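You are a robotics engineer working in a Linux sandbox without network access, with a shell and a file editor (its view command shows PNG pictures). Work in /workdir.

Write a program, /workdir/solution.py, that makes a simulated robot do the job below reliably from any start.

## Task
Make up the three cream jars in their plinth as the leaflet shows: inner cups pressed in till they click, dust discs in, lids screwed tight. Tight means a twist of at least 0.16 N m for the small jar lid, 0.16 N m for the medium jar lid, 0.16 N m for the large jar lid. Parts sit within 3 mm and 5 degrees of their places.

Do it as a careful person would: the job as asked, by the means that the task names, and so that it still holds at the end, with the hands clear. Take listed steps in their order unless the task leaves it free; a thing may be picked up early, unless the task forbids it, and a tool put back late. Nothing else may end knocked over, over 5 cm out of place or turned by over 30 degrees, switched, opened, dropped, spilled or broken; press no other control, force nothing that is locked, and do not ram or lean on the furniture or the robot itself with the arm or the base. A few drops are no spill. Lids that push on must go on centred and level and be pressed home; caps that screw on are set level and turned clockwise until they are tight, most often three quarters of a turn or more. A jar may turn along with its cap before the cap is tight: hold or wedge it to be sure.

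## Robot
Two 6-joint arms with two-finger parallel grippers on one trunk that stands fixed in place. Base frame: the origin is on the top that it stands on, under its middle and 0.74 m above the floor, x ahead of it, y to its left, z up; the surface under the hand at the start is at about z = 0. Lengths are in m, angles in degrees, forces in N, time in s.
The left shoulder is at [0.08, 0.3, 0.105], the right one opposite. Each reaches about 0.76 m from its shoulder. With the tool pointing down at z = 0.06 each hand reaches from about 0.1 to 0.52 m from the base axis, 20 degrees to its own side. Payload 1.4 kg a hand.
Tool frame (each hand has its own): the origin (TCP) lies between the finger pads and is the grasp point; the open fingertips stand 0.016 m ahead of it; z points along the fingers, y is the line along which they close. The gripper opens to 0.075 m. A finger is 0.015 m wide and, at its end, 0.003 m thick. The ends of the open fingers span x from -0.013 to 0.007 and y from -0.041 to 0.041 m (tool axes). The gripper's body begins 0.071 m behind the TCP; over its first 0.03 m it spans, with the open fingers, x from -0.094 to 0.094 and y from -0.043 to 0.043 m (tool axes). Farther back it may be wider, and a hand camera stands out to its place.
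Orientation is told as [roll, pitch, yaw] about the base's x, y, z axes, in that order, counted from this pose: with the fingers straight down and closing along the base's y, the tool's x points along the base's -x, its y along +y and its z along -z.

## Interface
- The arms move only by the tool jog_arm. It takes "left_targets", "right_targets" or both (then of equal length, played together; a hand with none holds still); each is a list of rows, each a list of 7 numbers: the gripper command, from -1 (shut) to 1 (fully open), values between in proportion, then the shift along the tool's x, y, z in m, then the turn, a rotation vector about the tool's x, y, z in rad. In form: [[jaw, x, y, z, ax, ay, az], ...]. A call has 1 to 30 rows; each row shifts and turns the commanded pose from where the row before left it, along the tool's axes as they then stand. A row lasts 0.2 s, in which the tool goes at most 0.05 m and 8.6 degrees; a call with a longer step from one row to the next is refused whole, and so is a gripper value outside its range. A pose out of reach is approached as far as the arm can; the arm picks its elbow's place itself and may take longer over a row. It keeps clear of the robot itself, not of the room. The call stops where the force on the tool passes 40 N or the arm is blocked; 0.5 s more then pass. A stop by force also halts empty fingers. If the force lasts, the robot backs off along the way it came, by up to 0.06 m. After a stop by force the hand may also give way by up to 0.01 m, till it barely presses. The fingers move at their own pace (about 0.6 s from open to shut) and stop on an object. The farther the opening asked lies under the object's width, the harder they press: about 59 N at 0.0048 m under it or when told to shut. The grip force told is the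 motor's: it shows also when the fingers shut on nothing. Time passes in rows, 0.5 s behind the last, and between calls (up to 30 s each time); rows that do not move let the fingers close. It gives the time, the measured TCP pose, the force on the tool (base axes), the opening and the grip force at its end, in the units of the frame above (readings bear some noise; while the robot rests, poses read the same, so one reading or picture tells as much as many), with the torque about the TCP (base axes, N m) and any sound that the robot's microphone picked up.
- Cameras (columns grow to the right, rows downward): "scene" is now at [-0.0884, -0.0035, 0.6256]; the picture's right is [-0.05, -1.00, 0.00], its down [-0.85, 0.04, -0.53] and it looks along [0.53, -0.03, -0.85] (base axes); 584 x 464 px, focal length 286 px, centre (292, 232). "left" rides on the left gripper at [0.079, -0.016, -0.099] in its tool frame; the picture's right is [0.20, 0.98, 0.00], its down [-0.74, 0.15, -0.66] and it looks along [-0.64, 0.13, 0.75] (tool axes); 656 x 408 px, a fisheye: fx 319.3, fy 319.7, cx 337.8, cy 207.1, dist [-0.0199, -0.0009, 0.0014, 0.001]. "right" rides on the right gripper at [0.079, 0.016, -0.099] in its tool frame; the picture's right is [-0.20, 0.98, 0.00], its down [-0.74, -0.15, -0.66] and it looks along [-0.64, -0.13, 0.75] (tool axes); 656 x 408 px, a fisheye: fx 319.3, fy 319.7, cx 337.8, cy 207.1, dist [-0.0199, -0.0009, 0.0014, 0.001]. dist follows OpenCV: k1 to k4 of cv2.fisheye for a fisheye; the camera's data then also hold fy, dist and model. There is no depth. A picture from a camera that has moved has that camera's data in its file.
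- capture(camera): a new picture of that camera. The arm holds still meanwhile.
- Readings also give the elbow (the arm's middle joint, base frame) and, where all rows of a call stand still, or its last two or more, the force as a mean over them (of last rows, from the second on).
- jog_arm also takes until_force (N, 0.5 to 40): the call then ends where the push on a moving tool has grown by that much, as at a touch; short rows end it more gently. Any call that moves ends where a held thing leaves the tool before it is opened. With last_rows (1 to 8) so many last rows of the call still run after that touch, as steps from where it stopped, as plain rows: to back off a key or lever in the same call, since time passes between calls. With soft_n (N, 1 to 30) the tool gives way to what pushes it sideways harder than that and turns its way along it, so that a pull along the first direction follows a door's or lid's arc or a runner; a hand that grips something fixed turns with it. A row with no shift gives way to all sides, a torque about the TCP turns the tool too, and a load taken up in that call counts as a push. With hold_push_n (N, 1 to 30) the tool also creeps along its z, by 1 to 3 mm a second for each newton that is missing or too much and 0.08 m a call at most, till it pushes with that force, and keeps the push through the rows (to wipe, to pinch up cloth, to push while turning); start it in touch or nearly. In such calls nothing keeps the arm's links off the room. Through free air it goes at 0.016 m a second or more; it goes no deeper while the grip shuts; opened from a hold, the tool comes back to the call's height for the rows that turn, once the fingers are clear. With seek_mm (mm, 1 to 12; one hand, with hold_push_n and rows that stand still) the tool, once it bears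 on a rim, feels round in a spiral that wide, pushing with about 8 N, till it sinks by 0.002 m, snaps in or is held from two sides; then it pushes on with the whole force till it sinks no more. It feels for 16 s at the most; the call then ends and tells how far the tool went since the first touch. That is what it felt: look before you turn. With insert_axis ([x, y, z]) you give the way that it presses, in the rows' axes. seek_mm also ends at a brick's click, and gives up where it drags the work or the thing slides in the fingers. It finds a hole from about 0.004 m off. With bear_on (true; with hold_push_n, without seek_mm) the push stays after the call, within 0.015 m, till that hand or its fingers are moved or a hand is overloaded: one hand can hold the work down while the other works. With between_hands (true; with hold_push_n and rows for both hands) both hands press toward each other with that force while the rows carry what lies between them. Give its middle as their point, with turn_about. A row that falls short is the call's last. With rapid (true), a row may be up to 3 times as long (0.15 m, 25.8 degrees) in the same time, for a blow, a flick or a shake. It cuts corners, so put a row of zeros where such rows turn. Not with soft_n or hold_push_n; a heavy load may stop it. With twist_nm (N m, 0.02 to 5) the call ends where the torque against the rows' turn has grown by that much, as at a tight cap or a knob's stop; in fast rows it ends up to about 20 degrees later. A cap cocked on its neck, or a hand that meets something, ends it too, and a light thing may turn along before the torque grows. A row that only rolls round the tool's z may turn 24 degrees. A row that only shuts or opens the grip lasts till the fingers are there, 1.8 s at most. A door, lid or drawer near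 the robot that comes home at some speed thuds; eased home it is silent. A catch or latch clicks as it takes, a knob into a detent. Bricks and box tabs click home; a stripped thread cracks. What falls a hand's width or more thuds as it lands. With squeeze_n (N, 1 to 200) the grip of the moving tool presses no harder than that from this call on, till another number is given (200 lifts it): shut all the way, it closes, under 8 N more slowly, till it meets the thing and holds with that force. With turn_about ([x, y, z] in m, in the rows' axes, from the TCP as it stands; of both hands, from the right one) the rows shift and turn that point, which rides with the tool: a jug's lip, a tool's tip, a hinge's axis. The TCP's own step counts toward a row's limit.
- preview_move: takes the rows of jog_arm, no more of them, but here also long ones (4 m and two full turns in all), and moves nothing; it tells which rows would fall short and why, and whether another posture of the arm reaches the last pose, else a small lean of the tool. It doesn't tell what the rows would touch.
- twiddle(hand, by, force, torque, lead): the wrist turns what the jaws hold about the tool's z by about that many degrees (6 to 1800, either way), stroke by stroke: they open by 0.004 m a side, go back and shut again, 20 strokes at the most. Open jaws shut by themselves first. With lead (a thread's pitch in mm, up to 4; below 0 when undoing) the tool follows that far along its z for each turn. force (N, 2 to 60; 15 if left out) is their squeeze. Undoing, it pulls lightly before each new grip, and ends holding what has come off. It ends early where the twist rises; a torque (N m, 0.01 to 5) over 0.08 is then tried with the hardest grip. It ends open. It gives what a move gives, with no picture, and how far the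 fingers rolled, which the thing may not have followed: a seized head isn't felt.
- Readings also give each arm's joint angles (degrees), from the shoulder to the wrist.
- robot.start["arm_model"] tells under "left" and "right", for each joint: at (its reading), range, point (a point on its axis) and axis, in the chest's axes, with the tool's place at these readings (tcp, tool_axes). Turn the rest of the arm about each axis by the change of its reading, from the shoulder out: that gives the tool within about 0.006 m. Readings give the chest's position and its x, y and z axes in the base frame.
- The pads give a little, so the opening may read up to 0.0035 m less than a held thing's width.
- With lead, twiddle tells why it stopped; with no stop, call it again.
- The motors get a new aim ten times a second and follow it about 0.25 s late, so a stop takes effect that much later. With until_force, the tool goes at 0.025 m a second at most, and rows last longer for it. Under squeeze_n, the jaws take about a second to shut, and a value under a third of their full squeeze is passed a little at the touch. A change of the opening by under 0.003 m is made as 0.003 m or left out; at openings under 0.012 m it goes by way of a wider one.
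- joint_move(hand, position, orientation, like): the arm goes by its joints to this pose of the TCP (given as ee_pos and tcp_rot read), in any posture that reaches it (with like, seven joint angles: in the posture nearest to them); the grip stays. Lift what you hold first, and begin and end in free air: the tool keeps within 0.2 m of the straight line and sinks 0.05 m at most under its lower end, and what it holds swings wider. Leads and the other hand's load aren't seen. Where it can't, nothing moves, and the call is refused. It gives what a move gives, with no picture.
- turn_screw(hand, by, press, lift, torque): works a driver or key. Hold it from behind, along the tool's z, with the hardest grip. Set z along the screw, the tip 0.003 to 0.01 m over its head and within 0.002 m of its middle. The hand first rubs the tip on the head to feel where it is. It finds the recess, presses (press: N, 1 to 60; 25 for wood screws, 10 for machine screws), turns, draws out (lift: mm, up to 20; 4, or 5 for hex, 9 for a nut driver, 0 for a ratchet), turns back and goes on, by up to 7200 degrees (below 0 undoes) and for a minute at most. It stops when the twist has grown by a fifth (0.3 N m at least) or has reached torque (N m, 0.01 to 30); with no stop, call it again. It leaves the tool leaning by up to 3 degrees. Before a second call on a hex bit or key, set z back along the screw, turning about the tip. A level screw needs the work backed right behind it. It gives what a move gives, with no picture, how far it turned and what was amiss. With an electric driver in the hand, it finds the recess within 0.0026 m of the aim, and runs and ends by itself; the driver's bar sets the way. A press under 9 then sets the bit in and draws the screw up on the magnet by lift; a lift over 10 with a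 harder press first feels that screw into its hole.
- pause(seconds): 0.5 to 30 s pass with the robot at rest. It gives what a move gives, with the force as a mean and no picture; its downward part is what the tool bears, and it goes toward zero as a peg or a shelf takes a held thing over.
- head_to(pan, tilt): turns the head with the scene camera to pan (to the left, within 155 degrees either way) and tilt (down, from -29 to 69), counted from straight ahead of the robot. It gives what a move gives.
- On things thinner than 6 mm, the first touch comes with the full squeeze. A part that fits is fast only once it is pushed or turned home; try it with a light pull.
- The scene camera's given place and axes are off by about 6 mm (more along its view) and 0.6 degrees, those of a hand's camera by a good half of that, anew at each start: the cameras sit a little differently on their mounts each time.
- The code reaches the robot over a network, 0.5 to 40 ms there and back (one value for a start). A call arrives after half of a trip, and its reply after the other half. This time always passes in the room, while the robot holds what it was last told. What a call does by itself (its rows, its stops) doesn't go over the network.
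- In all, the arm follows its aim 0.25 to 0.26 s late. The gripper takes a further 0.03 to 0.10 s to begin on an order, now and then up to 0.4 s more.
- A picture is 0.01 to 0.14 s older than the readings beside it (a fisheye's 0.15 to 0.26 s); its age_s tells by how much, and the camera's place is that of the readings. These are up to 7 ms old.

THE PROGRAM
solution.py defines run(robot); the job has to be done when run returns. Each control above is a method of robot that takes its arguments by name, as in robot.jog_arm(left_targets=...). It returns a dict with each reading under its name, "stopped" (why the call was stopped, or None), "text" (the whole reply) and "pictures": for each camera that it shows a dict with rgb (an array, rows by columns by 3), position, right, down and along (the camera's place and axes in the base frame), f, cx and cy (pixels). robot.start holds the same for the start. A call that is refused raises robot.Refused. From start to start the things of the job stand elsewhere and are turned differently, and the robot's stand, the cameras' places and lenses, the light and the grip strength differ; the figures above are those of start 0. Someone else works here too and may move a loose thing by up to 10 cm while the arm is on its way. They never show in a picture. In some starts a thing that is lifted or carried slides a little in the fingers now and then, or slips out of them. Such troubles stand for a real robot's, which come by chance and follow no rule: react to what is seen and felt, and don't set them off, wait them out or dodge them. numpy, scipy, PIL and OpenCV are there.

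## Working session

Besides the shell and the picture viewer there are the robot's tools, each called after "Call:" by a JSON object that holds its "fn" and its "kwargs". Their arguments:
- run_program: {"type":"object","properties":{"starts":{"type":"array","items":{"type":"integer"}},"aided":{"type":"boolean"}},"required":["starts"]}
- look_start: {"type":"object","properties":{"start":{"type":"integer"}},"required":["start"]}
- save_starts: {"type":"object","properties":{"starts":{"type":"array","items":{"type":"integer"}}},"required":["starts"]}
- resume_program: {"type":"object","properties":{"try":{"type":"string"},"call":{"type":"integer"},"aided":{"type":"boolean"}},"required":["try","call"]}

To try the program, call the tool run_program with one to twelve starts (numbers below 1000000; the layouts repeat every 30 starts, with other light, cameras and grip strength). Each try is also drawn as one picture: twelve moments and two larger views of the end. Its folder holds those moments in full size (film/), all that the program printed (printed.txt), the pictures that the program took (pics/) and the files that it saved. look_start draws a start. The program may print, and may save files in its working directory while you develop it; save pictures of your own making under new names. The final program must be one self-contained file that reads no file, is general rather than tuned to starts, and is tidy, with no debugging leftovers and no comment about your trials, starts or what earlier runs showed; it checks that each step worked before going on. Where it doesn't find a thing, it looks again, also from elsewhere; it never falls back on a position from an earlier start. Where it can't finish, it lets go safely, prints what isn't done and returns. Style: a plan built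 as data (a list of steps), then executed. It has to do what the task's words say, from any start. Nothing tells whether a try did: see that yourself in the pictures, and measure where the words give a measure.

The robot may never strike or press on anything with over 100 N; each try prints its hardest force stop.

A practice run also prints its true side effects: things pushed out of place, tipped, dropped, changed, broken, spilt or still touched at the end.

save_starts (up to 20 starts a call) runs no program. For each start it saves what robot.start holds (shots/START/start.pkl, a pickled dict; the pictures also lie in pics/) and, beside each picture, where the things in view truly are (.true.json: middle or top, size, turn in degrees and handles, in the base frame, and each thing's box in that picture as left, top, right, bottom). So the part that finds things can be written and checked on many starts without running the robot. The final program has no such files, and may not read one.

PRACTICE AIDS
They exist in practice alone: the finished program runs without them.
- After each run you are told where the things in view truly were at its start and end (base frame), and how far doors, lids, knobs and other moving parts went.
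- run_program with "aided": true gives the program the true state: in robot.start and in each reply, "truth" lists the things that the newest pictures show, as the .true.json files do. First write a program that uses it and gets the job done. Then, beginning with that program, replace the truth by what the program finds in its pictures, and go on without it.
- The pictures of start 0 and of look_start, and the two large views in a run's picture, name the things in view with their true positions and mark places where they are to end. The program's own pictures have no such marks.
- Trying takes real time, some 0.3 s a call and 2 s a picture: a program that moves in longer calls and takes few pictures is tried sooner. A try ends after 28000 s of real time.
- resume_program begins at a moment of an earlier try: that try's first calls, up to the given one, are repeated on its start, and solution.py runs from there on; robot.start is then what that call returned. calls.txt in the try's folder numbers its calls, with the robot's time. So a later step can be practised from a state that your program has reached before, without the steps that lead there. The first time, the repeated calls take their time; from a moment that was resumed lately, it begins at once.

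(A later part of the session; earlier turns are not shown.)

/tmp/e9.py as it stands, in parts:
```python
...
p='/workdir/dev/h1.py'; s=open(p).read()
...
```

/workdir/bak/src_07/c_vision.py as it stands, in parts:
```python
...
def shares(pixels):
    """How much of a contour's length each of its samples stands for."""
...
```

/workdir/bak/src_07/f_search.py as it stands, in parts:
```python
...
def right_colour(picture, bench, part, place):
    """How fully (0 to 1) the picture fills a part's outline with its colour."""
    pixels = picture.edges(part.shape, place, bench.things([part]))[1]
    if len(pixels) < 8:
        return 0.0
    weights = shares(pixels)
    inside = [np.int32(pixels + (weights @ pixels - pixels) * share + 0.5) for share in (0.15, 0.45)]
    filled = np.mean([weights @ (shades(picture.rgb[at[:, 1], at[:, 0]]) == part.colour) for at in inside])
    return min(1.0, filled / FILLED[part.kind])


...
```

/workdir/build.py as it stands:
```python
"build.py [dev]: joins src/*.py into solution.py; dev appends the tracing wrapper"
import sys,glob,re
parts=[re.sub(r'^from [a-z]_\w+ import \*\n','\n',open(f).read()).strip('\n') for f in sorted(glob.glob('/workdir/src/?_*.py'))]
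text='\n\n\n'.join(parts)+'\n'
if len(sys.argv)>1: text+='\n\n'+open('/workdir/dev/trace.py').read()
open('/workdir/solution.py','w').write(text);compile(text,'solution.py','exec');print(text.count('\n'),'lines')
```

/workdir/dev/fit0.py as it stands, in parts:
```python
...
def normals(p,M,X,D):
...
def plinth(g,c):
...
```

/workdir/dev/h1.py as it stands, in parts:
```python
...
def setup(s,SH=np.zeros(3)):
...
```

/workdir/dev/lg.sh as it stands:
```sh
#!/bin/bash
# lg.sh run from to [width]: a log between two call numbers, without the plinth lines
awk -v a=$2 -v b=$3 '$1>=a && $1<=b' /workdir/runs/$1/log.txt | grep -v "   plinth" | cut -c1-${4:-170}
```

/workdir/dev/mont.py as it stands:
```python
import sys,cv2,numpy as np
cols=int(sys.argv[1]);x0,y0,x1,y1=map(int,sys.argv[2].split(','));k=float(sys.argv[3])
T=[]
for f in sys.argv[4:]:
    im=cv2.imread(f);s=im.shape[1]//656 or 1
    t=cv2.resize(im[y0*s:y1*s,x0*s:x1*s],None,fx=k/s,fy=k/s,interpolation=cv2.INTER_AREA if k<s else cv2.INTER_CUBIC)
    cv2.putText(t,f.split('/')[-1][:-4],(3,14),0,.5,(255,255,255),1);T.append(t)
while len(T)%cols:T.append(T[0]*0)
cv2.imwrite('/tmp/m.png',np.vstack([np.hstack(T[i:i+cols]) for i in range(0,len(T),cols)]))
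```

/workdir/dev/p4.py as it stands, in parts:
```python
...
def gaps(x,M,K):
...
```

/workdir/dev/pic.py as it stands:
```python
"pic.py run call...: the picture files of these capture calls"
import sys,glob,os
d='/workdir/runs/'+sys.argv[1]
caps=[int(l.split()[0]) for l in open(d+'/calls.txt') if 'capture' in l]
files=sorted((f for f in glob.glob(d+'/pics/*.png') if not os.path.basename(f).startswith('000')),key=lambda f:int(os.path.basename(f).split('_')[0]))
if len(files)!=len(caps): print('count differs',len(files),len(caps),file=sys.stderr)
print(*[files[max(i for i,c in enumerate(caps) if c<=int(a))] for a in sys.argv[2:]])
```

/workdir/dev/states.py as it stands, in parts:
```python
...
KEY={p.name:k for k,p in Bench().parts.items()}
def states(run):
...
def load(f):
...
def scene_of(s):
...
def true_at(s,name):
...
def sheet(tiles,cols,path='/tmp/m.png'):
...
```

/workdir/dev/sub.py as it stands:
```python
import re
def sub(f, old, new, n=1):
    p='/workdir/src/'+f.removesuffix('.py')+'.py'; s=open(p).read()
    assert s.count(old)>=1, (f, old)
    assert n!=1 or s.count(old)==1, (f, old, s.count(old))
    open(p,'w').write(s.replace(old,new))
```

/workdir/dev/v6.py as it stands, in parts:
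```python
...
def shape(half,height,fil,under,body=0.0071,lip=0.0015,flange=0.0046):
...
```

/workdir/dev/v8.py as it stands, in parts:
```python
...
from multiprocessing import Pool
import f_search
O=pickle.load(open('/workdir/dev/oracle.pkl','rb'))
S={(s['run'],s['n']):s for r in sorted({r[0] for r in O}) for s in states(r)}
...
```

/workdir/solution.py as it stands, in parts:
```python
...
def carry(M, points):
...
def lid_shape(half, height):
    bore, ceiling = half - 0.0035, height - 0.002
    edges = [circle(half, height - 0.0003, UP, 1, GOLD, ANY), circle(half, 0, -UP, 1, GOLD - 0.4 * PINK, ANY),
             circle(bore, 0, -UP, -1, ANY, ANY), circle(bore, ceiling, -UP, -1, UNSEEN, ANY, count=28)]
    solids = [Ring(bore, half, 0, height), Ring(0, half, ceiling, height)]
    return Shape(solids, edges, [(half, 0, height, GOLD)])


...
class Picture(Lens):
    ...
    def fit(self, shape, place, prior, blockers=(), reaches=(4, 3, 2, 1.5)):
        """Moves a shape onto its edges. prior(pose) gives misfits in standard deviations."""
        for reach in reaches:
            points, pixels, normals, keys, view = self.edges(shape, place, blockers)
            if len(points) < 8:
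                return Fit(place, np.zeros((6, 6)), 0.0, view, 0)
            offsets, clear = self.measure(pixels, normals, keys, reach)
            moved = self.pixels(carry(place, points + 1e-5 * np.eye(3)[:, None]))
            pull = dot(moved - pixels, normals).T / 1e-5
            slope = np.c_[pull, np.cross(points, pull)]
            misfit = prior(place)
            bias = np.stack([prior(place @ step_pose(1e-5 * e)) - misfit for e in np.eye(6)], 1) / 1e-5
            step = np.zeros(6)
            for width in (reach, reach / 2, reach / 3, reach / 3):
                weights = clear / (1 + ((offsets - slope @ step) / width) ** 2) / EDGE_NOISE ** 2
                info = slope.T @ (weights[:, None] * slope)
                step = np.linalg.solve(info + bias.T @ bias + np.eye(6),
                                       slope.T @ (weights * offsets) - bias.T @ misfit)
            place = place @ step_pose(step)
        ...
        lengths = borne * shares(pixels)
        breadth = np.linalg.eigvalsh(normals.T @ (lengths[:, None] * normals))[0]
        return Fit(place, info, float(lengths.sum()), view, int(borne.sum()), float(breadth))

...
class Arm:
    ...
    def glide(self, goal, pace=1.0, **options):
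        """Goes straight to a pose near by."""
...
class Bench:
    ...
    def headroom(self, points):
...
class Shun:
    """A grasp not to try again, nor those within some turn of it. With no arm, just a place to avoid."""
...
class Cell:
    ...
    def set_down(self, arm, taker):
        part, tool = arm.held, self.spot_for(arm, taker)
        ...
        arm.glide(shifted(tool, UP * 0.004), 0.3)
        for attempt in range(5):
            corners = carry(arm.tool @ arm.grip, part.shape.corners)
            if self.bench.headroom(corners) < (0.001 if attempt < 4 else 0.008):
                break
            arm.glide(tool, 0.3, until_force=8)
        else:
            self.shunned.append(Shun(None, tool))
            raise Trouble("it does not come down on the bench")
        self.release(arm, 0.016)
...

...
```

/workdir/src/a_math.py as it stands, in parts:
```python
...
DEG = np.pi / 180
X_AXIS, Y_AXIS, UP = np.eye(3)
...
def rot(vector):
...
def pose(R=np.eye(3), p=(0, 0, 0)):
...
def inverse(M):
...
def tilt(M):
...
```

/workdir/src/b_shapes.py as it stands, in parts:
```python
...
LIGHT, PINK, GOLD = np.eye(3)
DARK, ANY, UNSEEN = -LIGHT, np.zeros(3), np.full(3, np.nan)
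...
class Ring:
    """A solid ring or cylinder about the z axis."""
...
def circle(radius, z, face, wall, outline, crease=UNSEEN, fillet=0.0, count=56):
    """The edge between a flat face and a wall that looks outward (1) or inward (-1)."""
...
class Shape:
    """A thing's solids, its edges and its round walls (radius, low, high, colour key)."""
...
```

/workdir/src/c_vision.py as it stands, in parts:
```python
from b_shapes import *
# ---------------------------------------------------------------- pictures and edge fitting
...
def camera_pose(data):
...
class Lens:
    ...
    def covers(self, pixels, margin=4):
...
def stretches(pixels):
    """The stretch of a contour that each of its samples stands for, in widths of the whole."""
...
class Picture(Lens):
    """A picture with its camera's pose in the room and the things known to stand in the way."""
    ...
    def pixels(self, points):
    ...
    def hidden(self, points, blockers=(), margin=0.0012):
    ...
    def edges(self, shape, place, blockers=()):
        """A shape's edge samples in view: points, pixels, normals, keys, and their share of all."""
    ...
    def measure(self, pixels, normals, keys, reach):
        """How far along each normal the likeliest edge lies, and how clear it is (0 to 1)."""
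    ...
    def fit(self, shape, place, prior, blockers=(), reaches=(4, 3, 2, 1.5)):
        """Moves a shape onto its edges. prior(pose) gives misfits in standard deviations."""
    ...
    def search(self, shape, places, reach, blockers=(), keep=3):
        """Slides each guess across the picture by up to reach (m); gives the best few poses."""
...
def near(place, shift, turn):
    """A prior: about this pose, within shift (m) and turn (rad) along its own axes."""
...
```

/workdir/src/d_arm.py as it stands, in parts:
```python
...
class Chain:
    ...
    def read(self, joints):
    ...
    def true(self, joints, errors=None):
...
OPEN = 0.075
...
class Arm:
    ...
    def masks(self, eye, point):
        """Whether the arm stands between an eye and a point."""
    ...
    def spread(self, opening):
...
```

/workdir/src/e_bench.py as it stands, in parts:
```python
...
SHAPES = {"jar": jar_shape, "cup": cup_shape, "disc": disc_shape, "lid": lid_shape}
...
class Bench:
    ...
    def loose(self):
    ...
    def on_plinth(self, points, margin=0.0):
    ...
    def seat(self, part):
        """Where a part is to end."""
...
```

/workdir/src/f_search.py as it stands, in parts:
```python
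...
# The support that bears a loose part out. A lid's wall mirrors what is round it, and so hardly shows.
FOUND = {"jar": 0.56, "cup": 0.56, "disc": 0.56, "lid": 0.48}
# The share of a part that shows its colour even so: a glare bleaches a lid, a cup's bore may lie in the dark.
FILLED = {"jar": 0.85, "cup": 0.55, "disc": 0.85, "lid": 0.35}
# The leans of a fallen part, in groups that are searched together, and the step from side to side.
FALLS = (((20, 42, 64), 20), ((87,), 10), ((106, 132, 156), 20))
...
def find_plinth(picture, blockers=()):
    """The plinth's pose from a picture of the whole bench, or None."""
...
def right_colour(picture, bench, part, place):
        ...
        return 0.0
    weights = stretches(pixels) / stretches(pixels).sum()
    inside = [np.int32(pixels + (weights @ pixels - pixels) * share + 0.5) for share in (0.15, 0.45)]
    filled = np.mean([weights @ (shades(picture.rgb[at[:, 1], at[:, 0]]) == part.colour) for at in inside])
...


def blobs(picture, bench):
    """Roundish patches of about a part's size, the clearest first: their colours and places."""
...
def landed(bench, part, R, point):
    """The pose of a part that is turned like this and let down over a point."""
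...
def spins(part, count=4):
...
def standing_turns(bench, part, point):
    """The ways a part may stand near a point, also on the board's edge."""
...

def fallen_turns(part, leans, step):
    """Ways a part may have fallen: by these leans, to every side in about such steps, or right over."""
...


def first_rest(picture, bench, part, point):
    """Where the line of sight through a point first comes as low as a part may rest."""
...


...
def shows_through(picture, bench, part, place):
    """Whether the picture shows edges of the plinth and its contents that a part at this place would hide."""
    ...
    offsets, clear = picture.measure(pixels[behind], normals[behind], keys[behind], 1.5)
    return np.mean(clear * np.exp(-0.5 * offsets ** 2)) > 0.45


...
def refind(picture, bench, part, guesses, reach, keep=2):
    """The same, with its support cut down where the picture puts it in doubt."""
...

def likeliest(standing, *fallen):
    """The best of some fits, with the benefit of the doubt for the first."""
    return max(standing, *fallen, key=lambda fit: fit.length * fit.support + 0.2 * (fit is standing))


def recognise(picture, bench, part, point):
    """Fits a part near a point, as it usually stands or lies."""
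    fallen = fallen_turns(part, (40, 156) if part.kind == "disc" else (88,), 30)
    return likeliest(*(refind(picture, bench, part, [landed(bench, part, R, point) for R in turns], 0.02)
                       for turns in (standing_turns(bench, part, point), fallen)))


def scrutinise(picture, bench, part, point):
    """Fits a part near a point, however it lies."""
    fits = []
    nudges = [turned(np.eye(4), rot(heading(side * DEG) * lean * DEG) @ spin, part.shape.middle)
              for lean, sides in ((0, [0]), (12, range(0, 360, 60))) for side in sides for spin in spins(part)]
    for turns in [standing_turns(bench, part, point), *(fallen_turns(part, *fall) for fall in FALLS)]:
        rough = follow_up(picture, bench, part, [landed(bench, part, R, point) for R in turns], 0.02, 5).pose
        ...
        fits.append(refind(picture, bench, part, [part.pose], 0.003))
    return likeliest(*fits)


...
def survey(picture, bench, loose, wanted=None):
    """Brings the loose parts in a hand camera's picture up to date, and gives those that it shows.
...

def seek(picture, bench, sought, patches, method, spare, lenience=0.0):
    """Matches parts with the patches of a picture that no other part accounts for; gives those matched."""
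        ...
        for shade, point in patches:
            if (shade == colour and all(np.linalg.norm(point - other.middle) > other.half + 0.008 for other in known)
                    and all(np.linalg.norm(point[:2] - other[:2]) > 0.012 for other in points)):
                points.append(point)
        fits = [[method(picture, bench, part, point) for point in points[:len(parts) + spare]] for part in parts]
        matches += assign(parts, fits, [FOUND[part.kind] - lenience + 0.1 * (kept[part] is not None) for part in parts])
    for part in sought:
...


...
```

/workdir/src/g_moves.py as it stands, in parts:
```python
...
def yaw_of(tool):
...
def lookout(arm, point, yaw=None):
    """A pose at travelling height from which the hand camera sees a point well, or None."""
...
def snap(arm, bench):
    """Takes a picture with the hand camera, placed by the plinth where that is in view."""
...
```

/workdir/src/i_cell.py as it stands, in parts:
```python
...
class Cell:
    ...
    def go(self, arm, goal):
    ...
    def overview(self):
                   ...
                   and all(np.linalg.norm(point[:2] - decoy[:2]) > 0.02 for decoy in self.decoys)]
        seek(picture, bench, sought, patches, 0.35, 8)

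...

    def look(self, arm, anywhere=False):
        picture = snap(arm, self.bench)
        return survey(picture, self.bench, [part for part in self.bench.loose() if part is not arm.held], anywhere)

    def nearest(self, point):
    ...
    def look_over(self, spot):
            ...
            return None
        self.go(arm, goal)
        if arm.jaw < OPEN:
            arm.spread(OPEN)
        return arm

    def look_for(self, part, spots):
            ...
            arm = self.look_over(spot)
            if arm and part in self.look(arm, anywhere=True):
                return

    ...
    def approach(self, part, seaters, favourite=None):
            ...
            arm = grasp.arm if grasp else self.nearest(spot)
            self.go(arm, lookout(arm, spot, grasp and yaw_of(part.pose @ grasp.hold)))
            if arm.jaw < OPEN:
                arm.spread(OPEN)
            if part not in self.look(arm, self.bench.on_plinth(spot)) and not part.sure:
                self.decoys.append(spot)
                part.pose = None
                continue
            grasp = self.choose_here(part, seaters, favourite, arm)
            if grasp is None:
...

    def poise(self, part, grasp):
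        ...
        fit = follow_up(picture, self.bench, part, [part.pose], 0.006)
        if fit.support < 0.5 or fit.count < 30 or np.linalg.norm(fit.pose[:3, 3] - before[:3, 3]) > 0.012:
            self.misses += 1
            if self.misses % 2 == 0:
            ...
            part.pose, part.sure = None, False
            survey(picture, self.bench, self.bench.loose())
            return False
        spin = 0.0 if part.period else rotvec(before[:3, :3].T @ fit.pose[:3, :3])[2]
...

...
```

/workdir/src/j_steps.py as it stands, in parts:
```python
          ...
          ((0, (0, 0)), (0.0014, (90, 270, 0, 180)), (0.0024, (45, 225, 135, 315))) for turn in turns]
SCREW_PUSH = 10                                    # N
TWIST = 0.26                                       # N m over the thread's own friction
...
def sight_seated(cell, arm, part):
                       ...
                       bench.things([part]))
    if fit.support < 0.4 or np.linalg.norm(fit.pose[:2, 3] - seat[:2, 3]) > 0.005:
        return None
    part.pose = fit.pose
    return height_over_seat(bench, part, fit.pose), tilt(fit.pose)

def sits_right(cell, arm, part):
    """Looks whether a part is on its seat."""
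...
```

```bash
cd /workdir && cp bak/src_07/c_vision.py src/c_vision.py && python3 - <<'E'
exec(open('/workdir/dev/sub.py').read())
sub('f_search','''    weights = stretches(pixels) / stretches(pixels).sum()
''','''    weights = shares(pixels)
''')
sub('f_search','fit.length * fit.support + 0.2 * (fit is standing))','fit.count * fit.support ** 0.5 + 3 * (fit is standing))')
s=open('/workdir/src/f_search.py').read()
a=s.index('def fallen_turns(');b=s.index('def first_rest(')
s=s[:a]+'''def fallen_turns(leans, step):
    """Ways a part may have fallen: by these leans, to every side in about such steps."""
    return [rot(UP * side) @ rot(X_AXIS * lean) for lean in np.radians(leans)
            for side in np.linspace(0, 2 * np.pi, round(360 / step * np.sin(lean)), endpoint=False)]


def upturned(turns):
    return [R @ rot(X_AXIS * np.pi) for R in turns]


'''+s[b:]
open('/workdir/src/f_search.py','w').write(s)
sub('f_search','''    fallen = fallen_turns(part, (40, 156) if part.kind == "disc" else (88,), 30)
''','''    fallen = fallen_turns((40, 156) if part.kind == "disc" else (87,), 30) + upturned(spins(part))
''')
sub('f_search','''    fits = []
    nudges''','''    standing, fits = standing_turns(bench, part, point), []
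    nudges''')
sub('f_search','''[standing_turns(bench, part, point), *(fallen_turns(part, *fall) for fall in FALLS)]:''','''[standing, upturned(standing), *itertools.starmap(fallen_turns, FALLS)]:''')
sub('f_search','''            if (shade == colour and all(np.linalg.norm(point - other.middle) > other.half + 0.008 for other in known)
                    and all(np.linalg.norm(point[:2] - other[:2]) > 0.012 for other in points)):
''','''            if (shade == colour and all(np.linalg.norm(point[:2] - other[:2]) > 0.012 for other in points)
                    and all(np.linalg.norm(point - other.middle) > other.half + 0.008
                            for other in known if other.colour == colour)):
''')
# the cell
sub('i_cell','''        seek(picture, bench, sought, patches, 0.35, 8)''','''        seek(picture, bench, sought, patches, recognise, 8, lenience=0.21)''')
sub('i_cell','''    def look(self, arm, anywhere=False):
        picture = snap(arm, self.bench)
        return survey(picture, self.bench, [part for part in self.bench.loose() if part is not arm.held], anywhere)
''','''    def sees(self, arm, part):
        """Whether an empty hand's camera shows a part."""
        if arm.jaw < OPEN:
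            arm.spread(OPEN)
        return part in survey(snap(arm, self.bench), self.bench, self.bench.loose(), part)
''')
sub('i_cell','''        self.go(arm, goal)
        if arm.jaw < OPEN:
            arm.spread(OPEN)
        return arm
''','''        self.go(arm, goal)
        if arm.jaw < OPEN:
            arm.spread(OPEN)
        return arm
''')
sub('i_cell','if arm and part in self.look(arm, anywhere=True):','if arm and self.sees(arm, part):')
sub('i_cell','''            self.go(arm, lookout(arm, spot, grasp and yaw_of(part.pose @ grasp.hold)))
            if arm.jaw < OPEN:
                arm.spread(OPEN)
            if part not in self.look(arm, self.bench.on_plinth(spot)) and not part.sure:
                self.decoys.append(spot)
                part.pose = None
                continue
''','''            goal = lookout(arm, spot, grasp and yaw_of(part.pose @ grasp.hold))
            if not part.sure:
                self.decoys.append(spot)
            try:
                self.go(arm, goal)
                self.sees(arm, part)
            finally:
                part.pose = part.pose if part.sure else None
            if not part.sure:
                continue
''')
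sub('i_cell','''        if fit.support < 0.5 or fit.count < 30 or np.linalg.norm(fit.pose[:3, 3] - before[:3, 3]) > 0.012:
''','''        if (fit.support < FOUND[part.kind] - 0.06 or fit.count < 30
                or np.linalg.norm(fit.pose[:3, 3] - before[:3, 3]) > 0.012):
''')
sub('i_cell','''            survey(picture, self.bench, self.bench.loose())
''','''            survey(picture, self.bench, self.bench.loose(), part)
''')
sub('j_steps','''    if fit.support < 0.4 or np.linalg.norm(fit.pose[:2, 3] - seat[:2, 3]) > 0.005:
        return None
''','''    if (fit.support < 0.4 or np.linalg.norm(fit.pose[:2, 3] - seat[:2, 3]) > 0.005
            or shows_through(picture, bench, part, fit.pose)):
        return None
''')
E
grep -n "self.look(\|\.look(" src/*.py; cat dev/q3.py
```

```text
"scene search on the saved starts, against the truth"
import sys;A=sys.argv;sys.argv=['x','99','0']
exec(open('/workdir/dev/h1.py').read())
import collections
C=collections.Counter()
for s in range(int(A[1]),30,2):
    cell=setup(s); b=cell.bench; true={p:p.middle for p in b.parts.values() if p.pose is not None}
    d=cell.robot.start['pictures']['scene']; pic=Picture(d,camera_pose(d))
    pic.camera=b.plinth@inverse(find_plinth(pic))@pic.camera
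    for p in b.parts.values(): p.pose=None; p.sure=False
    bl=[(c,p) for c,p in blobs(pic,b) if not b.on_plinth(p,-0.004) and not any(a.masks(pic.camera[:3,3],p) for a in cell.arms)]
    seek(pic,b,b.loose(),bl,0.35,8); out=[]
    for p,t in true.items():
        k='none' if p.pose is None else 'ok' if np.linalg.norm((p.middle-t)[:2])<.025 else 'wrong'
        if k!='ok' and (any(a.masks(pic.camera[:3,3],t) for a in cell.arms) or pic.hidden(t[None],[(hand_shape(.075),a.tool) for a in cell.arms],.02)[0]): k+='-masked'
        C[p.kind,k]+=1
        if k in('none','wrong'): out.append(f'{p.name} {k}')
    print(s,sum(c==0 for c,_ in bl),out,flush=True)
print(sorted(C.items()))
```

```bash
cd /workdir && python3 - <<'E'
exec(open('/workdir/dev/sub.py').read())
sub('i_cell','''    def sees(self, arm, part):
        """Whether an empty hand's camera shows a part."""
        if arm.jaw < OPEN:
            arm.spread(OPEN)
        return part in survey(snap(arm, self.bench), self.bench, self.bench.loose(), part)
''','''    def go_open(self, arm, goal):
        self.go(arm, goal)
        if arm.jaw < OPEN:
            arm.spread(OPEN)

    def sees(self, arm, part):
        return part in survey(snap(arm, self.bench), self.bench, self.bench.loose(), part)

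    def confirm(self, arm, part, goal):
        """Looks at a part from a pose. A place where the hand camera does not get to see it is given up."""
        spot = part.middle
        try:
            self.go_open(arm, goal)
            self.sees(arm, part)
        finally:
            if not part.sure:
                self.decoys.append(spot)
                part.pose = None
        return part.sure
''')
sub('i_cell','''        self.go(arm, goal)
        if arm.jaw < OPEN:
            arm.spread(OPEN)
        return arm
''','''        self.go_open(arm, goal)
        return arm
''')
sub('i_cell','''            goal = lookout(arm, spot, grasp and yaw_of(part.pose @ grasp.hold))
            if not part.sure:
                self.decoys.append(spot)
            try:
                self.go(arm, goal)
                self.sees(arm, part)
            finally:
                part.pose = part.pose if part.sure else None
            if not part.sure:
                continue
''','''            if not self.confirm(arm, part, lookout(arm, spot, grasp and yaw_of(part.pose @ grasp.hold))):
                continue
''')
E
sed -i 's/seek(pic,b,b.loose(),bl,0.35,8)/seek(pic,b,b.loose(),bl,recognise,8,0.21)/' dev/q3.py
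cat > dev/v9.py <<'E'
"v9.py BATCH: sight_seated on pictures with and without the part"
exec(open('/workdir/dev/states.py').read())
from multiprocessing import Pool
import collections,types,f_search
ORDER=list(SHAPES)
def run(r):
    out=[]
    for s in states(os.path.basename(r))[::int(sys.argv[2]) if len(sys.argv)>2 else 1]:
        if s['side']=='scene' or s['held']: continue
        b,pic=scene_of(s)
        for size in range(3):
            n=sum(b.parts[k,size].home for k in ORDER); seat=b.seat(b.parts['jar',size])[:3,3]+UP*.04
            if not pic.covers(pic.pixels(seat),60) or np.linalg.norm(seat-pic.camera[:3,3])>0.27 or pic.hidden(seat[None],(),0.02)[0]: continue
            for i,there in ((n-1,True),(n,False)):
                if not 0<=i<4: continue
                b,pic=scene_of(s); p=b.parts[ORDER[i],size]
                if not there:
                    if p.name in s['truth'] and np.linalg.norm((true_at(s,p.name)-seat)[:2])<0.03: continue
                    p.pose=None
                p.home=False; j_steps.snap=lambda a,b:pic; th=[]
                j_steps.shows_through=lambda *a:(th.append(f_search.shows_through(*a)),th[-1])[1]
                out.append((p.kind,there,bool(sits_right(types.SimpleNamespace(bench=b),None,p)),bool(th and th[0]),s['run'][4:],s['n']))
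            b,pic=scene_of(s)
    return out
if __name__=='__main__':
    with Pool(2) as P: R=sum(P.map(run,sorted(glob.glob(f'/workdir/runs/{sys.argv[1]}_*')),1),[])
    for k,v in sorted(collections.Counter(r[:4] for r in R).items()): print('%s there %s accepted %s through %s'%k,v,[r[4:] for r in R if r[:4]==k][:8] if k[1]!=k[2] else '')
E
time python3 dev/v9.py 029; (python3 dev/q3.py 0 | grep -v "\[\]" & python3 dev/q3.py 1 | grep -v "\[\]"; wait)
```

```text
cup there False accepted False through False 32 
cup there False accepted False through True 101 
cup there False accepted True through False 3 [('start14', 371), ('start14', 439), ('start14', 507)]
cup there True accepted False through False 1 [('start10', 492)]
cup there True accepted True through False 11 
disc there False accepted False through False 2 
disc there False accepted False through True 4 
disc there False accepted True through False 1 [('start10', 441)]
jar there False accepted False through False 190 
jar there True accepted False through False 1 [('start10', 330)]
jar there True accepted True through False 138 
20 195 ['medium inner cup wrong', 'medium dust disc wrong']
26 165 ['small inner cup wrong', 'small dust disc wrong']
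9 178 ['medium jar lid none']
15 190 ['large inner cup wrong', 'large dust disc wrong']
21 181 ['medium inner cup wrong', 'medium dust disc wrong']
25 170 ['small inner cup wrong', 'small dust disc wrong']
29 162 ['medium inner cup wrong']
[(('cup', 'ok'), 41), (('cup', 'wrong'), 4), (('disc', 'ok'), 41), (('disc', 'wrong'), 3), (('disc', 'wrong-masked'), 1), (('jar', 'none-masked'), 3), (('jar', 'ok'), 41), (('jar', 'wrong-masked'), 1), (('lid', 'none'), 1), (('lid', 'none-masked'), 2), (('lid', 'ok'), 41), (('lid', 'wrong-masked'), 1)]
real	0m20.821s
user	0m36.946s
sys	0m2.266s
Traceback (most recent call last):
  File "/workdir/dev/q3.py", line 12, in <module>
    seek(pic,b,b.loose(),bl,recognise,8,0.21); out=[]
    ~~~~^^^^^^^^^^^^^^^^^^^^^^^^^^^^^^^^^^^^^
  File "/workdir/src/f_search.py", line 252, in seek
    fits = [[method(picture, bench, part, point) for point in points[:len(parts) + spare]] for part in parts]
             ~~~~~~^^^^^^^^^^^^^^^^^^^^^^^^^^^^^
  File "/workdir/src/f_search.py", line 186, in recognise
    return likeliest(*(refind(picture, bench, part, [landed(bench, part, R, point) for R in turns], 0.02)
  File "/workdir/src/f_search.py", line 180, in likeliest
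    return max(standing, *fallen, key=lambda fit: fit.count * fit.support ** 0.5 + 3 * (fit is standing))
TypeError: '>' not supported between instances of 'complex' and 'float'
```

```bash
cd /workdir && python3 - <<'E'
exec(open('/workdir/dev/sub.py').read())
sub('c_vision','''        breadth = np.linalg.eigvalsh(normals.T @ (lengths[:, None] * normals))[0]
''','''        breadth = abs(np.linalg.eigvalsh(normals.T @ (lengths[:, None] * normals))[0])
''')
sub('f_search','''def likeliest(standing, *fallen):
    """The best of some fits, with the benefit of the doubt for the first."""
    return max(standing, *fallen, key=lambda fit: fit.count * fit.support ** 0.5 + 3 * (fit is standing))


''','')
sub('f_search','''    fallen = fallen_turns((40, 156) if part.kind == "disc" else (87,), 30) + upturned(spins(part))
    return likeliest(*(refind(picture, bench, part, [landed(bench, part, R, point) for R in turns], 0.02)
                       for turns in (standing_turns(bench, part, point), fallen)))
''','''    falls = fallen_turns((40, 156) if part.kind == "disc" else (87,), 30) + upturned(spins(part))
    standing, fallen = (refind(picture, bench, part, [landed(bench, part, R, point) for R in turns], 0.02)
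                        for turns in (standing_turns(bench, part, point), falls))
    return fallen if fallen.evidence > standing.evidence + 10 and fallen.support > standing.support + 0.05 else standing
''')
sub('f_search','''    return likeliest(*fits)
''','''    return max(fits, key=lambda fit: fit.count * fit.support ** 0.5 + 3 * (fit is fits[0]))
''')
E
(python3 dev/q3.py 0 | grep -v "\[\]" & python3 dev/q3.py 1 | grep -v "\[\]"; wait); python3 - <<'E'
exec(open('/workdir/dev/states.py').read())
S={s['n']:s for s in states('029_start10')}
sheet([cv2.resize(load(S[n]['file'])['rgb'],None,fx=.75,fy=.75) for n in (330,441,492)],3)
for n in (330,441,492): print(S[n]['tag'],[k for k,v in S[n]['parts'].items() if v[2]])
E
```

```text
20 195 ['medium inner cup wrong', 'medium dust disc wrong']
26 165 ['small inner cup wrong', 'small dust disc wrong']
28 143 ['medium inner cup wrong', 'large inner cup wrong', 'medium dust disc wrong', 'small jar lid wrong', 'medium jar lid wrong', 'large jar lid wrong']
[(('cup', 'ok'), 41), (('cup', 'wrong'), 4), (('disc', 'ok'), 42), (('disc', 'wrong'), 3), (('jar', 'none-masked'), 3), (('jar', 'ok'), 42), (('lid', 'none-masked'), 6), (('lid', 'ok'), 35), (('lid', 'wrong'), 3), (('lid', 'wrong-masked'), 1)]
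9 178 ['medium jar lid none']
25 170 ['small inner cup wrong', 'small dust disc wrong', 'large jar lid none']
[(('cup', 'ok'), 44), (('cup', 'wrong'), 1), (('disc', 'ok'), 44), (('disc', 'wrong'), 1), (('jar', 'none-masked'), 3), (('jar', 'ok'), 41), (('jar', 'wrong-masked'), 1), (('lid', 'none'), 2), (('lid', 'none-masked'), 1), (('lid', 'ok'), 39), (('lid', 'wrong-masked'), 3)]
job [('jar', 0), ('jar', 1), ('jar', 2), ('cup', 2)]
drop large dust disc [('jar', 0), ('jar', 1), ('jar', 2), ('cup', 0), ('cup', 1), ('cup', 2)]
drop medium dust disc [('jar', 0), ('jar', 1), ('jar', 2), ('cup', 0), ('cup', 1), ('cup', 2)]
```

View /tmp/m.png

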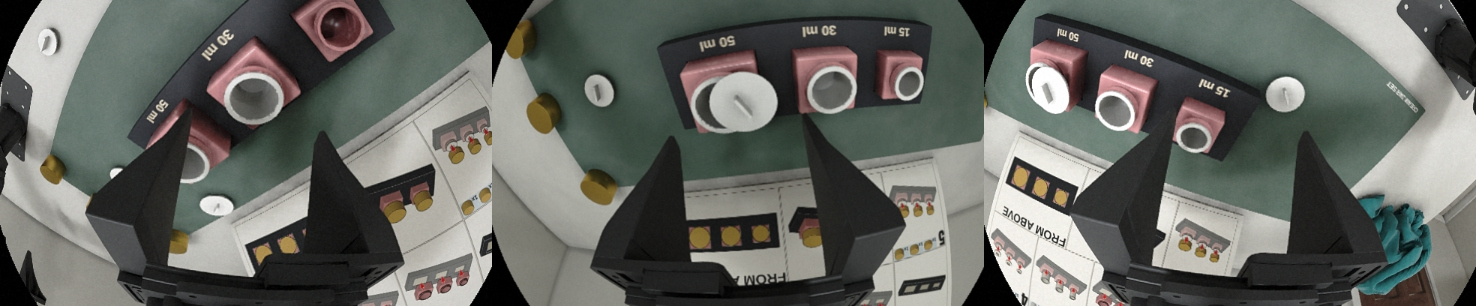

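```bash
cd /workdir && python3 - <<'E'
exec(open('/workdir/dev/sub.py').read())
sub('f_search','''    falls = fallen_turns((40, 156) if part.kind == "disc" else (87,), 30) + upturned(spins(part))
''','''    falls = fallen_turns([40 if part.kind == "disc" else 87], 30)
''')
sub('f_search','''def upturned(turns):
    return [R @ rot(X_AXIS * np.pi) for R in turns]


''','')
sub('f_search','''    nudges = [turned''','''    upturned = [R @ rot(X_AXIS * np.pi) for R in standing]
    nudges = [turned''')
sub('f_search','[standing, upturned(standing), ','[standing, upturned, ')
sub('f_search','spare, lenience=0.0):','spare, least=FOUND):')
sub('f_search','FOUND[part.kind] - lenience + ','least[part.kind] + ')
sub('i_cell','recognise, 8, lenience=0.21)','recognise, 8, GLIMPSED)')
sub('f_search','''"lid": 0.48}
''','''"lid": 0.48}
GLIMPSED = dict.fromkeys(FOUND, 0.35)      # and the support that makes a place worth a closer look
''')
E
sed -i 's/recognise,8,0.21)/recognise,8,GLIMPSED)/' dev/q3.py; (python3 dev/q3.py 0 | grep -v "\[\]" & python3 dev/q3.py 1 | grep -v "\[\]"; wait); cat runs/02[5-7]_*/log.txt runs/029_*/log.txt | grep "  seated" | python3 -c "
import sys,re,collections,numpy as np
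H=collections.defaultdict(list)
for l in sys.stdin:
    m=re.search(r'seated (\w+) .* s([\d.]+)/(\d+)',l); H[m[1]].append(float(m[2]))
for k,v in H.items(): print(k,len(v),sorted(v)[:14],np.median(v))"
```

```text
28 143 ['small jar lid wrong', 'medium jar lid wrong', 'large jar lid none']
[(('cup', 'ok'), 45), (('disc', 'ok'), 45), (('jar', 'none-masked'), 3), (('jar', 'ok'), 42), (('lid', 'none'), 1), (('lid', 'none-masked'), 6), (('lid', 'ok'), 35), (('lid', 'wrong'), 2), (('lid', 'wrong-masked'), 1)]
9 178 ['medium jar lid none']
25 170 ['large jar lid none']
[(('cup', 'ok'), 45), (('disc', 'ok'), 45), (('jar', 'none-masked'), 3), (('jar', 'ok'), 41), (('jar', 'wrong-masked'), 1), (('lid', 'none'), 2), (('lid', 'none-masked'), 1), (('lid', 'ok'), 39), (('lid', 'wrong-masked'), 3)]
jar 98 [0.62, 0.67, 0.7, 0.71, 0.71, 0.71, 0.71, 0.72, 0.72, 0.72, 0.72, 0.72, 0.72, 0.72] 0.75
cup 150 [0.79, 0.79, 0.8, 0.8, 0.8, 0.81, 0.81, 0.81, 0.82, 0.82, 0.83, 0.83, 0.83, 0.83] 0.87
disc 71 [0.56, 0.6, 0.62, 0.64, 0.66, 0.69, 0.7, 0.72, 0.73, 0.76, 0.76, 0.77, 0.77, 0.77] 0.82
lid 142 [0.46, 0.48, 0.49, 0.52, 0.52, 0.52, 0.53, 0.53, 0.54, 0.55, 0.55, 0.58, 0.58, 0.59] 0.715
```

```bash
cd /workdir && cat > /tmp/t.py <<'E'
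import sys;A=sys.argv;sys.argv=['x','99','0']
exec(open('/workdir/dev/h1.py').read())
cell=setup(28); b=cell.bench; true={p:p.middle for p in b.parts.values() if p.pose is not None}
d=cell.robot.start['pictures']['scene']; pic=Picture(d,camera_pose(d))
pic.camera=b.plinth@inverse(find_plinth(pic))@pic.camera
for p in b.parts.values(): p.pose=None; p.sure=False
np.set_printoptions(precision=0,suppress=True)
L=[p for p in true if p.kind=='lid']
print([(p.name,true[p]*1e3) for p in L])
for c,pt in blobs(pic,b):
    if c==2: print(pt*1e3,any(a.masks(pic.camera[:3,3],pt) for a in cell.arms),[('%.2f/%d t%.0f v%.1f'%(f.support,f.count,tilt(f.pose)/DEG,f.view)) for f in (recognise(pic,b,p,pt) for p in L)])
cv2.imwrite('/tmp/m.png',cv2.resize(d['rgb'][100:330,290:],None,fx=3,fy=3)[...,::-1])
E
python3 /tmp/t.py
```

```text
[('small jar lid', array([ 261., -300.,   18.])), ('medium jar lid', array([ 526., -233.,   12.])), ('large jar lid', array([ 400., -356.,   12.]))]
[ 260. -292.   25.] False ['0.58/79 t79 v1.0', '0.37/53 t74 v1.0', '0.28/33 t78 v1.0']
[ 392. -344.   25.] False ['0.50/47 t13 v1.0', '0.83/79 t9 v1.0', '0.67/65 t3 v1.0']
[ 514. -224.   25.] False ['0.76/72 t11 v1.0', '0.70/67 t49 v1.0', '0.43/73 t99 v1.0']
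```

View /tmp/m.png

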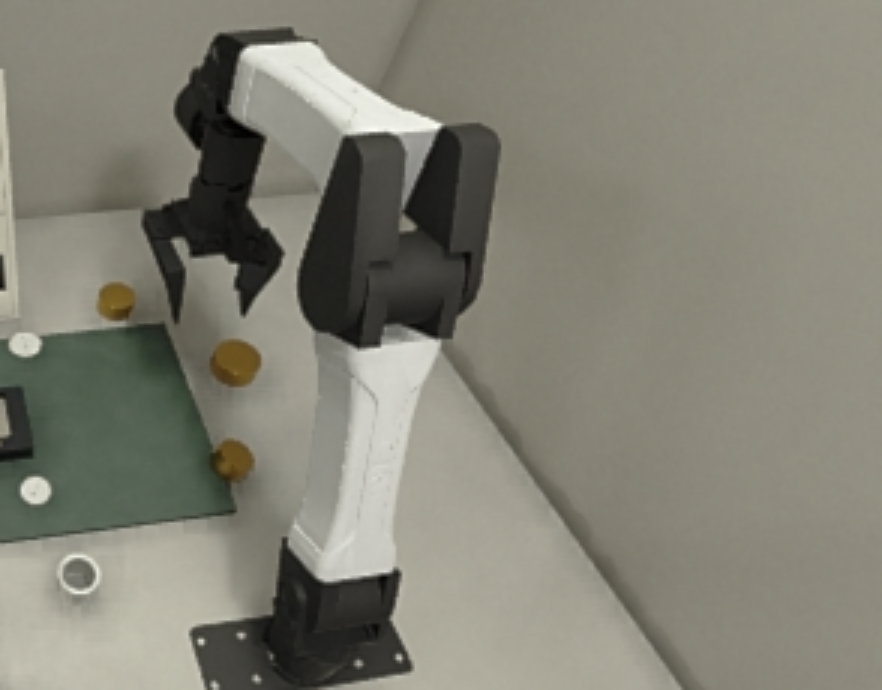

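```bash
cd /workdir && python3 - <<'E'
exec(open('/workdir/dev/sub.py').read())
sub('j_steps','''    if (fit.support < 0.4 or''','''    if (fit.support < SEATED[part.kind] or''')
sub('j_steps','''SCREW_PUSH = 10 ''','''SEATED = {"jar": 0.45, "cup": 0.55, "disc": 0.45, "lid": 0.36}      # the support that bears a seated part out
SCREW_PUSH = 10 ''')
sub('f_search','offsets ** 2)) > 0.45','offsets ** 2)) > 0.38')
E
grep -n "does not come down" runs/028_*/log.txt | cut -c1-120; for r in 6 24; do n=$(grep "does not come down" runs/028_start$r/log.txt | head -1 | cut -d' ' -f1); bash dev/lg.sh 028_start$r $((n-42)) $((n+1)) 200; echo; done
```

```text
runs/028_start0/log.txt:413:915 1233   set_down TROUBLE it does not come down on the bench
runs/028_start24/log.txt:46:89 133   set_down TROUBLE it does not come down on the bench
runs/028_start5/log.txt:144:324 458   set_down TROUBLE it does not come down on the bench
runs/028_start5/log.txt:178:401 570   set_down TROUBLE it does not come down on the bench
runs/028_start5/log.txt:186:411 583   set_down TROUBLE it does not come down on the bench
runs/028_start6/log.txt:47:88 134   set_down TROUBLE it does not come down on the bench
53 84  errors [18.7 -0.5 -4.2 -0.2 -0.9  0.4] [-0.   0.6 -0.3  2.6 -0.8  2.2] [-4.3  4.3  4.8  0.1 -0.1 -0.1]
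53 84 DONE calibrate the right arm real 106
53 84 STEP put in the large outer jar
53 84   choose large outer jar [376.4 178.2  38.6] t13 ['right'] ('right', 'pitch 8', 0.075)
57 90   survey ['scup', 'ljar'] none []
57 90   choose large outer jar [381.5 180.7  30.5] t1 ['right'] ('right', 'pitch 16', 0.075)
61 98   poise True large outer jar [381.5 180.9  30.7] t1 s0.75/100  TRUE [377. 177.  31.] t0 y-18.0 [0.008, 0.054]
71 107   unsettled [ 1.  -0.4 -4.6] 0.4
72 110   shut r p[379.8 177.7  50.5] ff22.6 q6 98 room 14 F[1.07, 1.43, 0.16] M0.0 w60.8
75 112   grip False s0.30/26 [ 0.   0.  37.5] [0. 0.] w60.8
81 122   grip False s0.23/27 [ 0.   0.  37.5] [0. 0.] w60.8
81 122   survey ['sdisc', 'ldisc'] none []
84 130    ! jog_arm stopped in row 2 (right hand): the force on the tool changed by as much as  [] {'until_force': 8}
85 131    ! jog_arm stopped in row 2 (right hand): the force on the tool changed by as much as  [] {'until_force': 8}
86 132    ! jog_arm stopped in row 2 (right hand): the force on the tool changed by as much as  [] {'until_force': 8}
87 133    ! jog_arm stopped in row 2 (right hand): the force on the tool changed by as much as  [] {'until_force': 8}
88 134    ! jog_arm stopped in row 2 (right hand): the force on the tool changed by as much as  [] {'until_force': 8}
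88 134   set_down TROUBLE it does not come down on the bench

55 85  errors [-3.7 -6.3 -3.4 -0.4 -0.6 -0.1] [ 0.1  0.3 -0.3  0.4 -1.8  0.5] [-3.5  0.6  1.4 -0.3 -0.3 -0.1]
55 85 DONE calibrate the right arm real 103
55 85 STEP put in the large outer jar
55 85   choose large outer jar [254.4 221.   29.6] t2 ['right'] ('left', 'pitch 0', 0.075)
60 98   survey ['mjar', 'ljar'] none []
60 98   choose large outer jar [252.1 225.1  31. ] t0 ['right'] ('left', 'pitch 0', 0.075)
64 102   poise True large outer jar [251.7 225.3  31.4] t0 s0.75/99  TRUE [262. 226.  31.] t0 y-159.0 [0.008, 0.054]
73 111   shut l p[251.4 225.8  46. ] ff22.5 q6 35 room 30 F[-0.94, -0.22, -0.54] M-0.01 w57.7
77 114   grip True s0.80/92 [ 0.   0.3 37.9] [-0.2 -0.3] w57.7
82 120   grip True s0.74/91 [-0.3  0.4 37.8] [ 0.  -0.4] w57.7
82 120   survey ['sdisc'] none []
85 128    ! jog_arm stopped in row 2 (left hand): the force on the tool changed by as much as w [] {'until_force': 8}
86 129    ! jog_arm stopped in row 2 (left hand): the force on the tool changed by as much as w [] {'until_force': 8}
87 131    ! jog_arm stopped in row 3 (left hand): the force on the tool changed by as much as w [] {'until_force': 8}
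88 132    ! jog_arm stopped in row 3 (left hand): the force on the tool changed by as much as w [] {'until_force': 8}
89 133    ! jog_arm stopped in row 3 (left hand): the force on the tool changed by as much as w [] {'until_force': 8}
89 133   set_down TROUBLE it does not come down on the bench
```

```bash
cd /workdir && bash dev/lg.sh 028_start24 89 125 200; echo; bash dev/lg.sh 028_start6 88 135 200; python3 dev/mont.py 2 0,0,656,408 1 $(python3 dev/pic.py 028_start24 82 94) $(python3 dev/pic.py 028_start6 75 81)
```

```text
89 133    ! jog_arm stopped in row 3 (left hand): the force on the tool changed by as much as w [] {'until_force': 8}
89 133   set_down TROUBLE it does not come down on the bench
95 140   grip True s0.79/92 [ 4.5  0.5 27.3] [-14.6  -0.3] w57.7
95 140   survey ['mjar', 'ldisc'] none []
103 151   released l p[257.4 226.   97. ] ff0.1 q6 58 room 25 F[-0.1, 1.0, -1.6] M0.0 w73.7
103 151   set down l p[257.4 226.   97. ] ff0.1 q6 58 room 25 F[-0.1, 1.0, -1.6] M0.0 w73.7
105 152   choose large outer jar [271.8 239.4  30.6] t0 ['right'] ('left', 'pitch 0', 0.075)
109 156   survey ['ljar', 'ldisc'] none []
109 156   choose large outer jar [271.3 238.1  30.8] t0 ['right'] ('left', 'pitch 0', 0.075)
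113 158   poise True large outer jar [271.2 238.3  31.1] t0 s0.76/100  TRUE [282. 238.  31.] t0 y-141.0 [0.008, 0.054]
120 166   shut l p[271.8 238.1  45.9] ff20.6 q6 47 room 33 F[-1.66, 0.07, -0.18] M0.01 w57.7
124 169   grip True s0.82/97 [ 0.   0.3 38.1] [-0.  -0.3] w57.7

88 134    ! jog_arm stopped in row 2 (right hand): the force on the tool changed by as much as  [] {'until_force': 8}
88 134   set_down TROUBLE it does not come down on the bench
91 137   grip False s0.20/25 [ 0.   0.  37.5] [0. 0.] w60.8
91 137   survey ['ldisc'] none []
99 145   released r p[ 304.8 -254.1   89.7] ff0.1 q6 96 room 22 F[-0.7, -0.4, -1.1] M-0.01 w73.7
99 145   set down r p[ 304.8 -254.1   89.7] ff0.1 q6 96 room 22 F[-0.7, -0.4, -1.1] M-0.01 w73.7
101 147   choose large outer jar [ 300.6 -256.9   30.6] t0 ['right'] ('right', 'pitch 0', 0.075)
105 152   survey ['ljar', 'ldisc', 'mlid', 'llid'] none []
105 152   choose large outer jar [ 300.5 -258.8   31.2] t1 ['right'] ('right', 'pitch 0', 0.075)
109 156   poise True large outer jar [ 300.5 -258.8   31. ] t0 s0.67/94  TRUE [ 291. -261.   31.] t0 y-61.0 [0.008, 0.054]
112 161   shut r p[ 300.1 -259.4   43.7] ff22.0 q6 14 room 19 F[0.56, 0.64, 1.42] M-0.03 w57.8
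116 164   grip True s0.75/86 [-1.3 -0.2 36.6] [0.3 0.4] w57.8
121 170   grip True s0.79/98 [-1.3 -0.  36.4] [0.4 0.2] w57.8
127 174   grip True s0.79/95 [-1.1 -0.  36.2] [0.4 0.2] w57.8
127 174   lined [ 0.3 -0.5 15.7] tilt 0.2 r p[ 355.2 -129.1   74.7] ff21.7 q6 -29 room 22 F[0.35, -0.53, -0.95] M-0.03 w57.8
```

View /tmp/m.png

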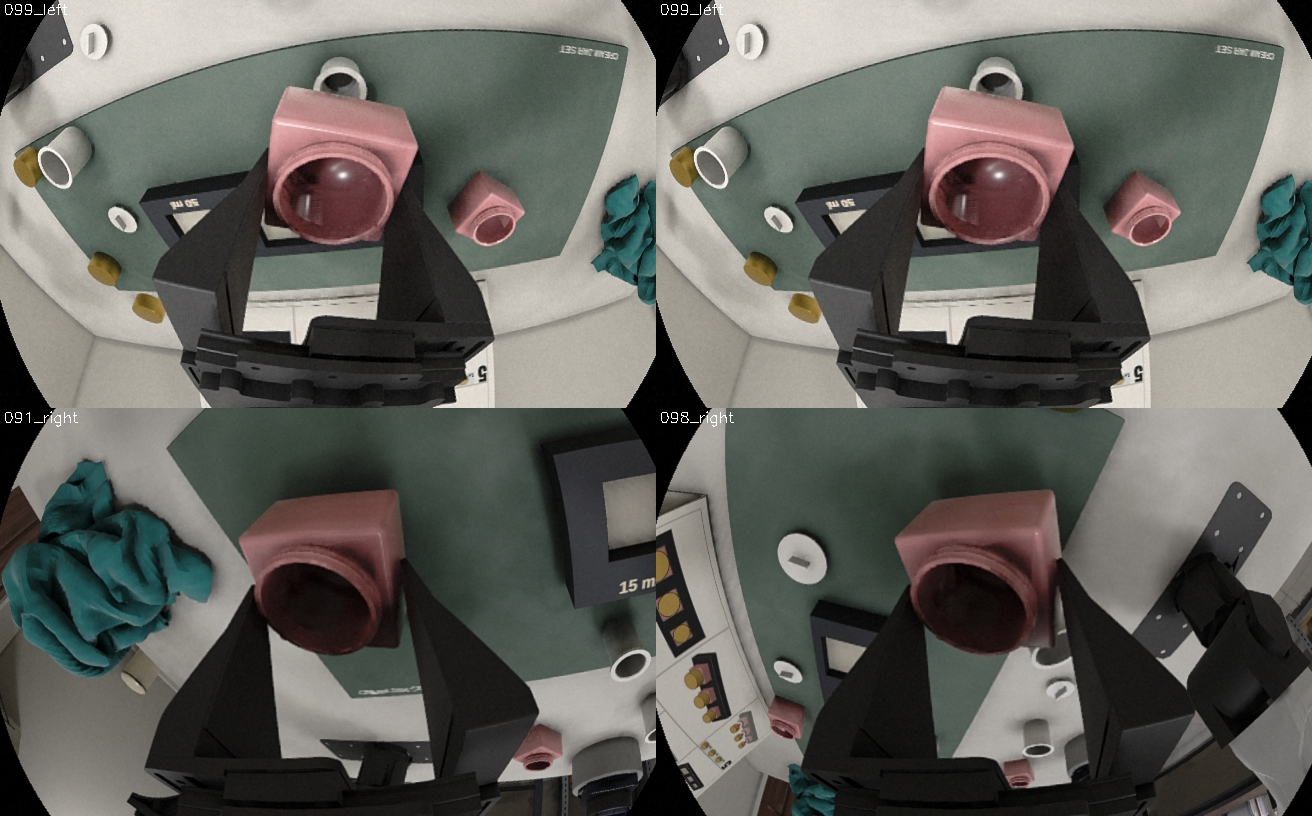

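```bash
cd /workdir && python3 - <<'E'
exec(open('/workdir/dev/sub.py').read())
sub('i_cell','''        for attempt in range(5):
            corners = carry(arm.tool @ arm.grip, part.shape.corners)
            if self.bench.headroom(corners) < (0.001 if attempt < 4 else 0.008):
                break
            arm.glide(tool, 0.3, until_force=8)
        else:
            self.shunned.append(Shun(None, tool))
''','''        gaps = [np.inf, np.inf]
        while True:
            gaps.append(self.bench.headroom(carry(arm.tool @ arm.grip, part.shape.corners)))
            if gaps[-1] < 0.001 or gaps[-1] > gaps[-3] - 0.0015:
                break
            arm.glide(tool, 0.3, until_force=8)
        if gaps[-1] > 0.008:
            self.shunned.append(Shun(None, tool))
''')
E
OMP_NUM_THREADS=1 python3 - <<'E'
import subprocess
print(subprocess.run("awk 'length>120{print FILENAME, FNR}' src/*.py; python3 -m pyflakes solution.py | head",shell=True,capture_output=True,text=True,cwd='/workdir').stdout)
E
python3 build.py dev && cat dev/drop.py >> solution.py && cp -r src bak/src_08 && time python3 dev/v1.py lid
```

```text
2415 lines
('lid', 'down') {'ok': 32, 'pose': 3}
('lid', 'lean') {'ok': 5}
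('lid', 'side') {'ok': 10, 'pose': 1}
('lid', 'up') {'ok': 47}
11 slid t162 p150,o,o; 22 slid t90 o,p90; 23 slid t180 o,p140,o; 8 slid t166 p141,o,o
total Counter({'ok': 94, 'pose': 4}) time 1.57
real	1m19.871s
user	2m28.985s
sys	0m2.955s
```

```bash
cd /workdir && cat > /tmp/t.py <<'E'
exec(open('/workdir/dev/states.py').read())
O=pickle.load(open('/workdir/dev/oracle.pkl','rb'))
S={(s['run'],s['n']):s for r in sorted({r[0] for r in O}) for s in states(r)}
np.set_printoptions(precision=2)
D=np.arange(0.001,0.0121,0.001); W=np.arange(0.002,0.0051,0.0005); res={0:[],1:[],2:[]}; rw={0:[],1:[],2:[]}
for k in O:
    s=S[k]; name=s['tag'][5:]
    if not name.endswith('lid') or s['truth'][name]['tilt']<179: continue
    b,pic=scene_of(s); p=b.parts[KEY[name]]; g=pose(rot(X_AXIS*np.pi),true_at(s,name))@pose(p=-p.shape.middle)
    rim=Shape(p.shape.solids,[circle(p.half,0,-UP,1,GOLD,ANY)])
    g=pic.fit(rim,g,near(g,(0.003,0.003,0.0005),0.1*DEG)).pose
    def sc(e,bore):
        sh=Shape([Ring(bore+0.0004,p.half,0,p.height)],[e]); _,pix,nrm,keys,_=pic.edges(sh,g); o,c=pic.measure(pix,nrm,keys,1.5); return np.mean(c*np.exp(-.5*(o/.7)**2))
    res[p.size].append([sc(circle(p.half-0.0035,p.height-d,-UP,-1,UNSEEN,ANY),p.half-0.0035) for d in D])
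    rw[p.size].append([sc(circle(p.half-w,0,-UP,-1,ANY,ANY),p.half-w) for w in W])
for z in res: print(z,len(res[z]),np.mean(res[z],0),np.mean(rw[z],0))
E
python3 /tmp/t.py
```

```text
0 9 [0.47 0.61 0.6  0.47 0.34 0.23 0.18 0.15 0.12 0.11 0.11 0.12] [0.26 0.51 0.56 0.6  0.53 0.31 0.13]
1 9 [0.38 0.53 0.56 0.43 0.28 0.19 0.13 0.1  0.09 0.09 0.09 0.1 ] [0.27 0.49 0.57 0.62 0.57 0.34 0.15]
2 5 [0.35 0.53 0.61 0.51 0.35 0.26 0.2  0.16 0.14 0.12 0.11 0.12] [0.29 0.48 0.49 0.63 0.69 0.41 0.15]
```

```bash
cd /workdir && python3 - <<'E'
exec(open('/workdir/dev/sub.py').read())
sub('b_shapes','half - 0.0035, height - 0.002\n','half - 0.0035, height - 0.0025\n')
sub('f_search','''    return max(fits, key=lambda fit: fit.count * fit.support ** 0.5 + 3 * (fit is fits[0]))
''','''    return max(fits, key=lambda fit: fit.count * fit.support ** 0.5 + 4 * (abs(fit.pose[2, 2]) > 0.99))
''')
E
python3 build.py dev && cat dev/drop.py >> solution.py
```

```text
2415 lines
```

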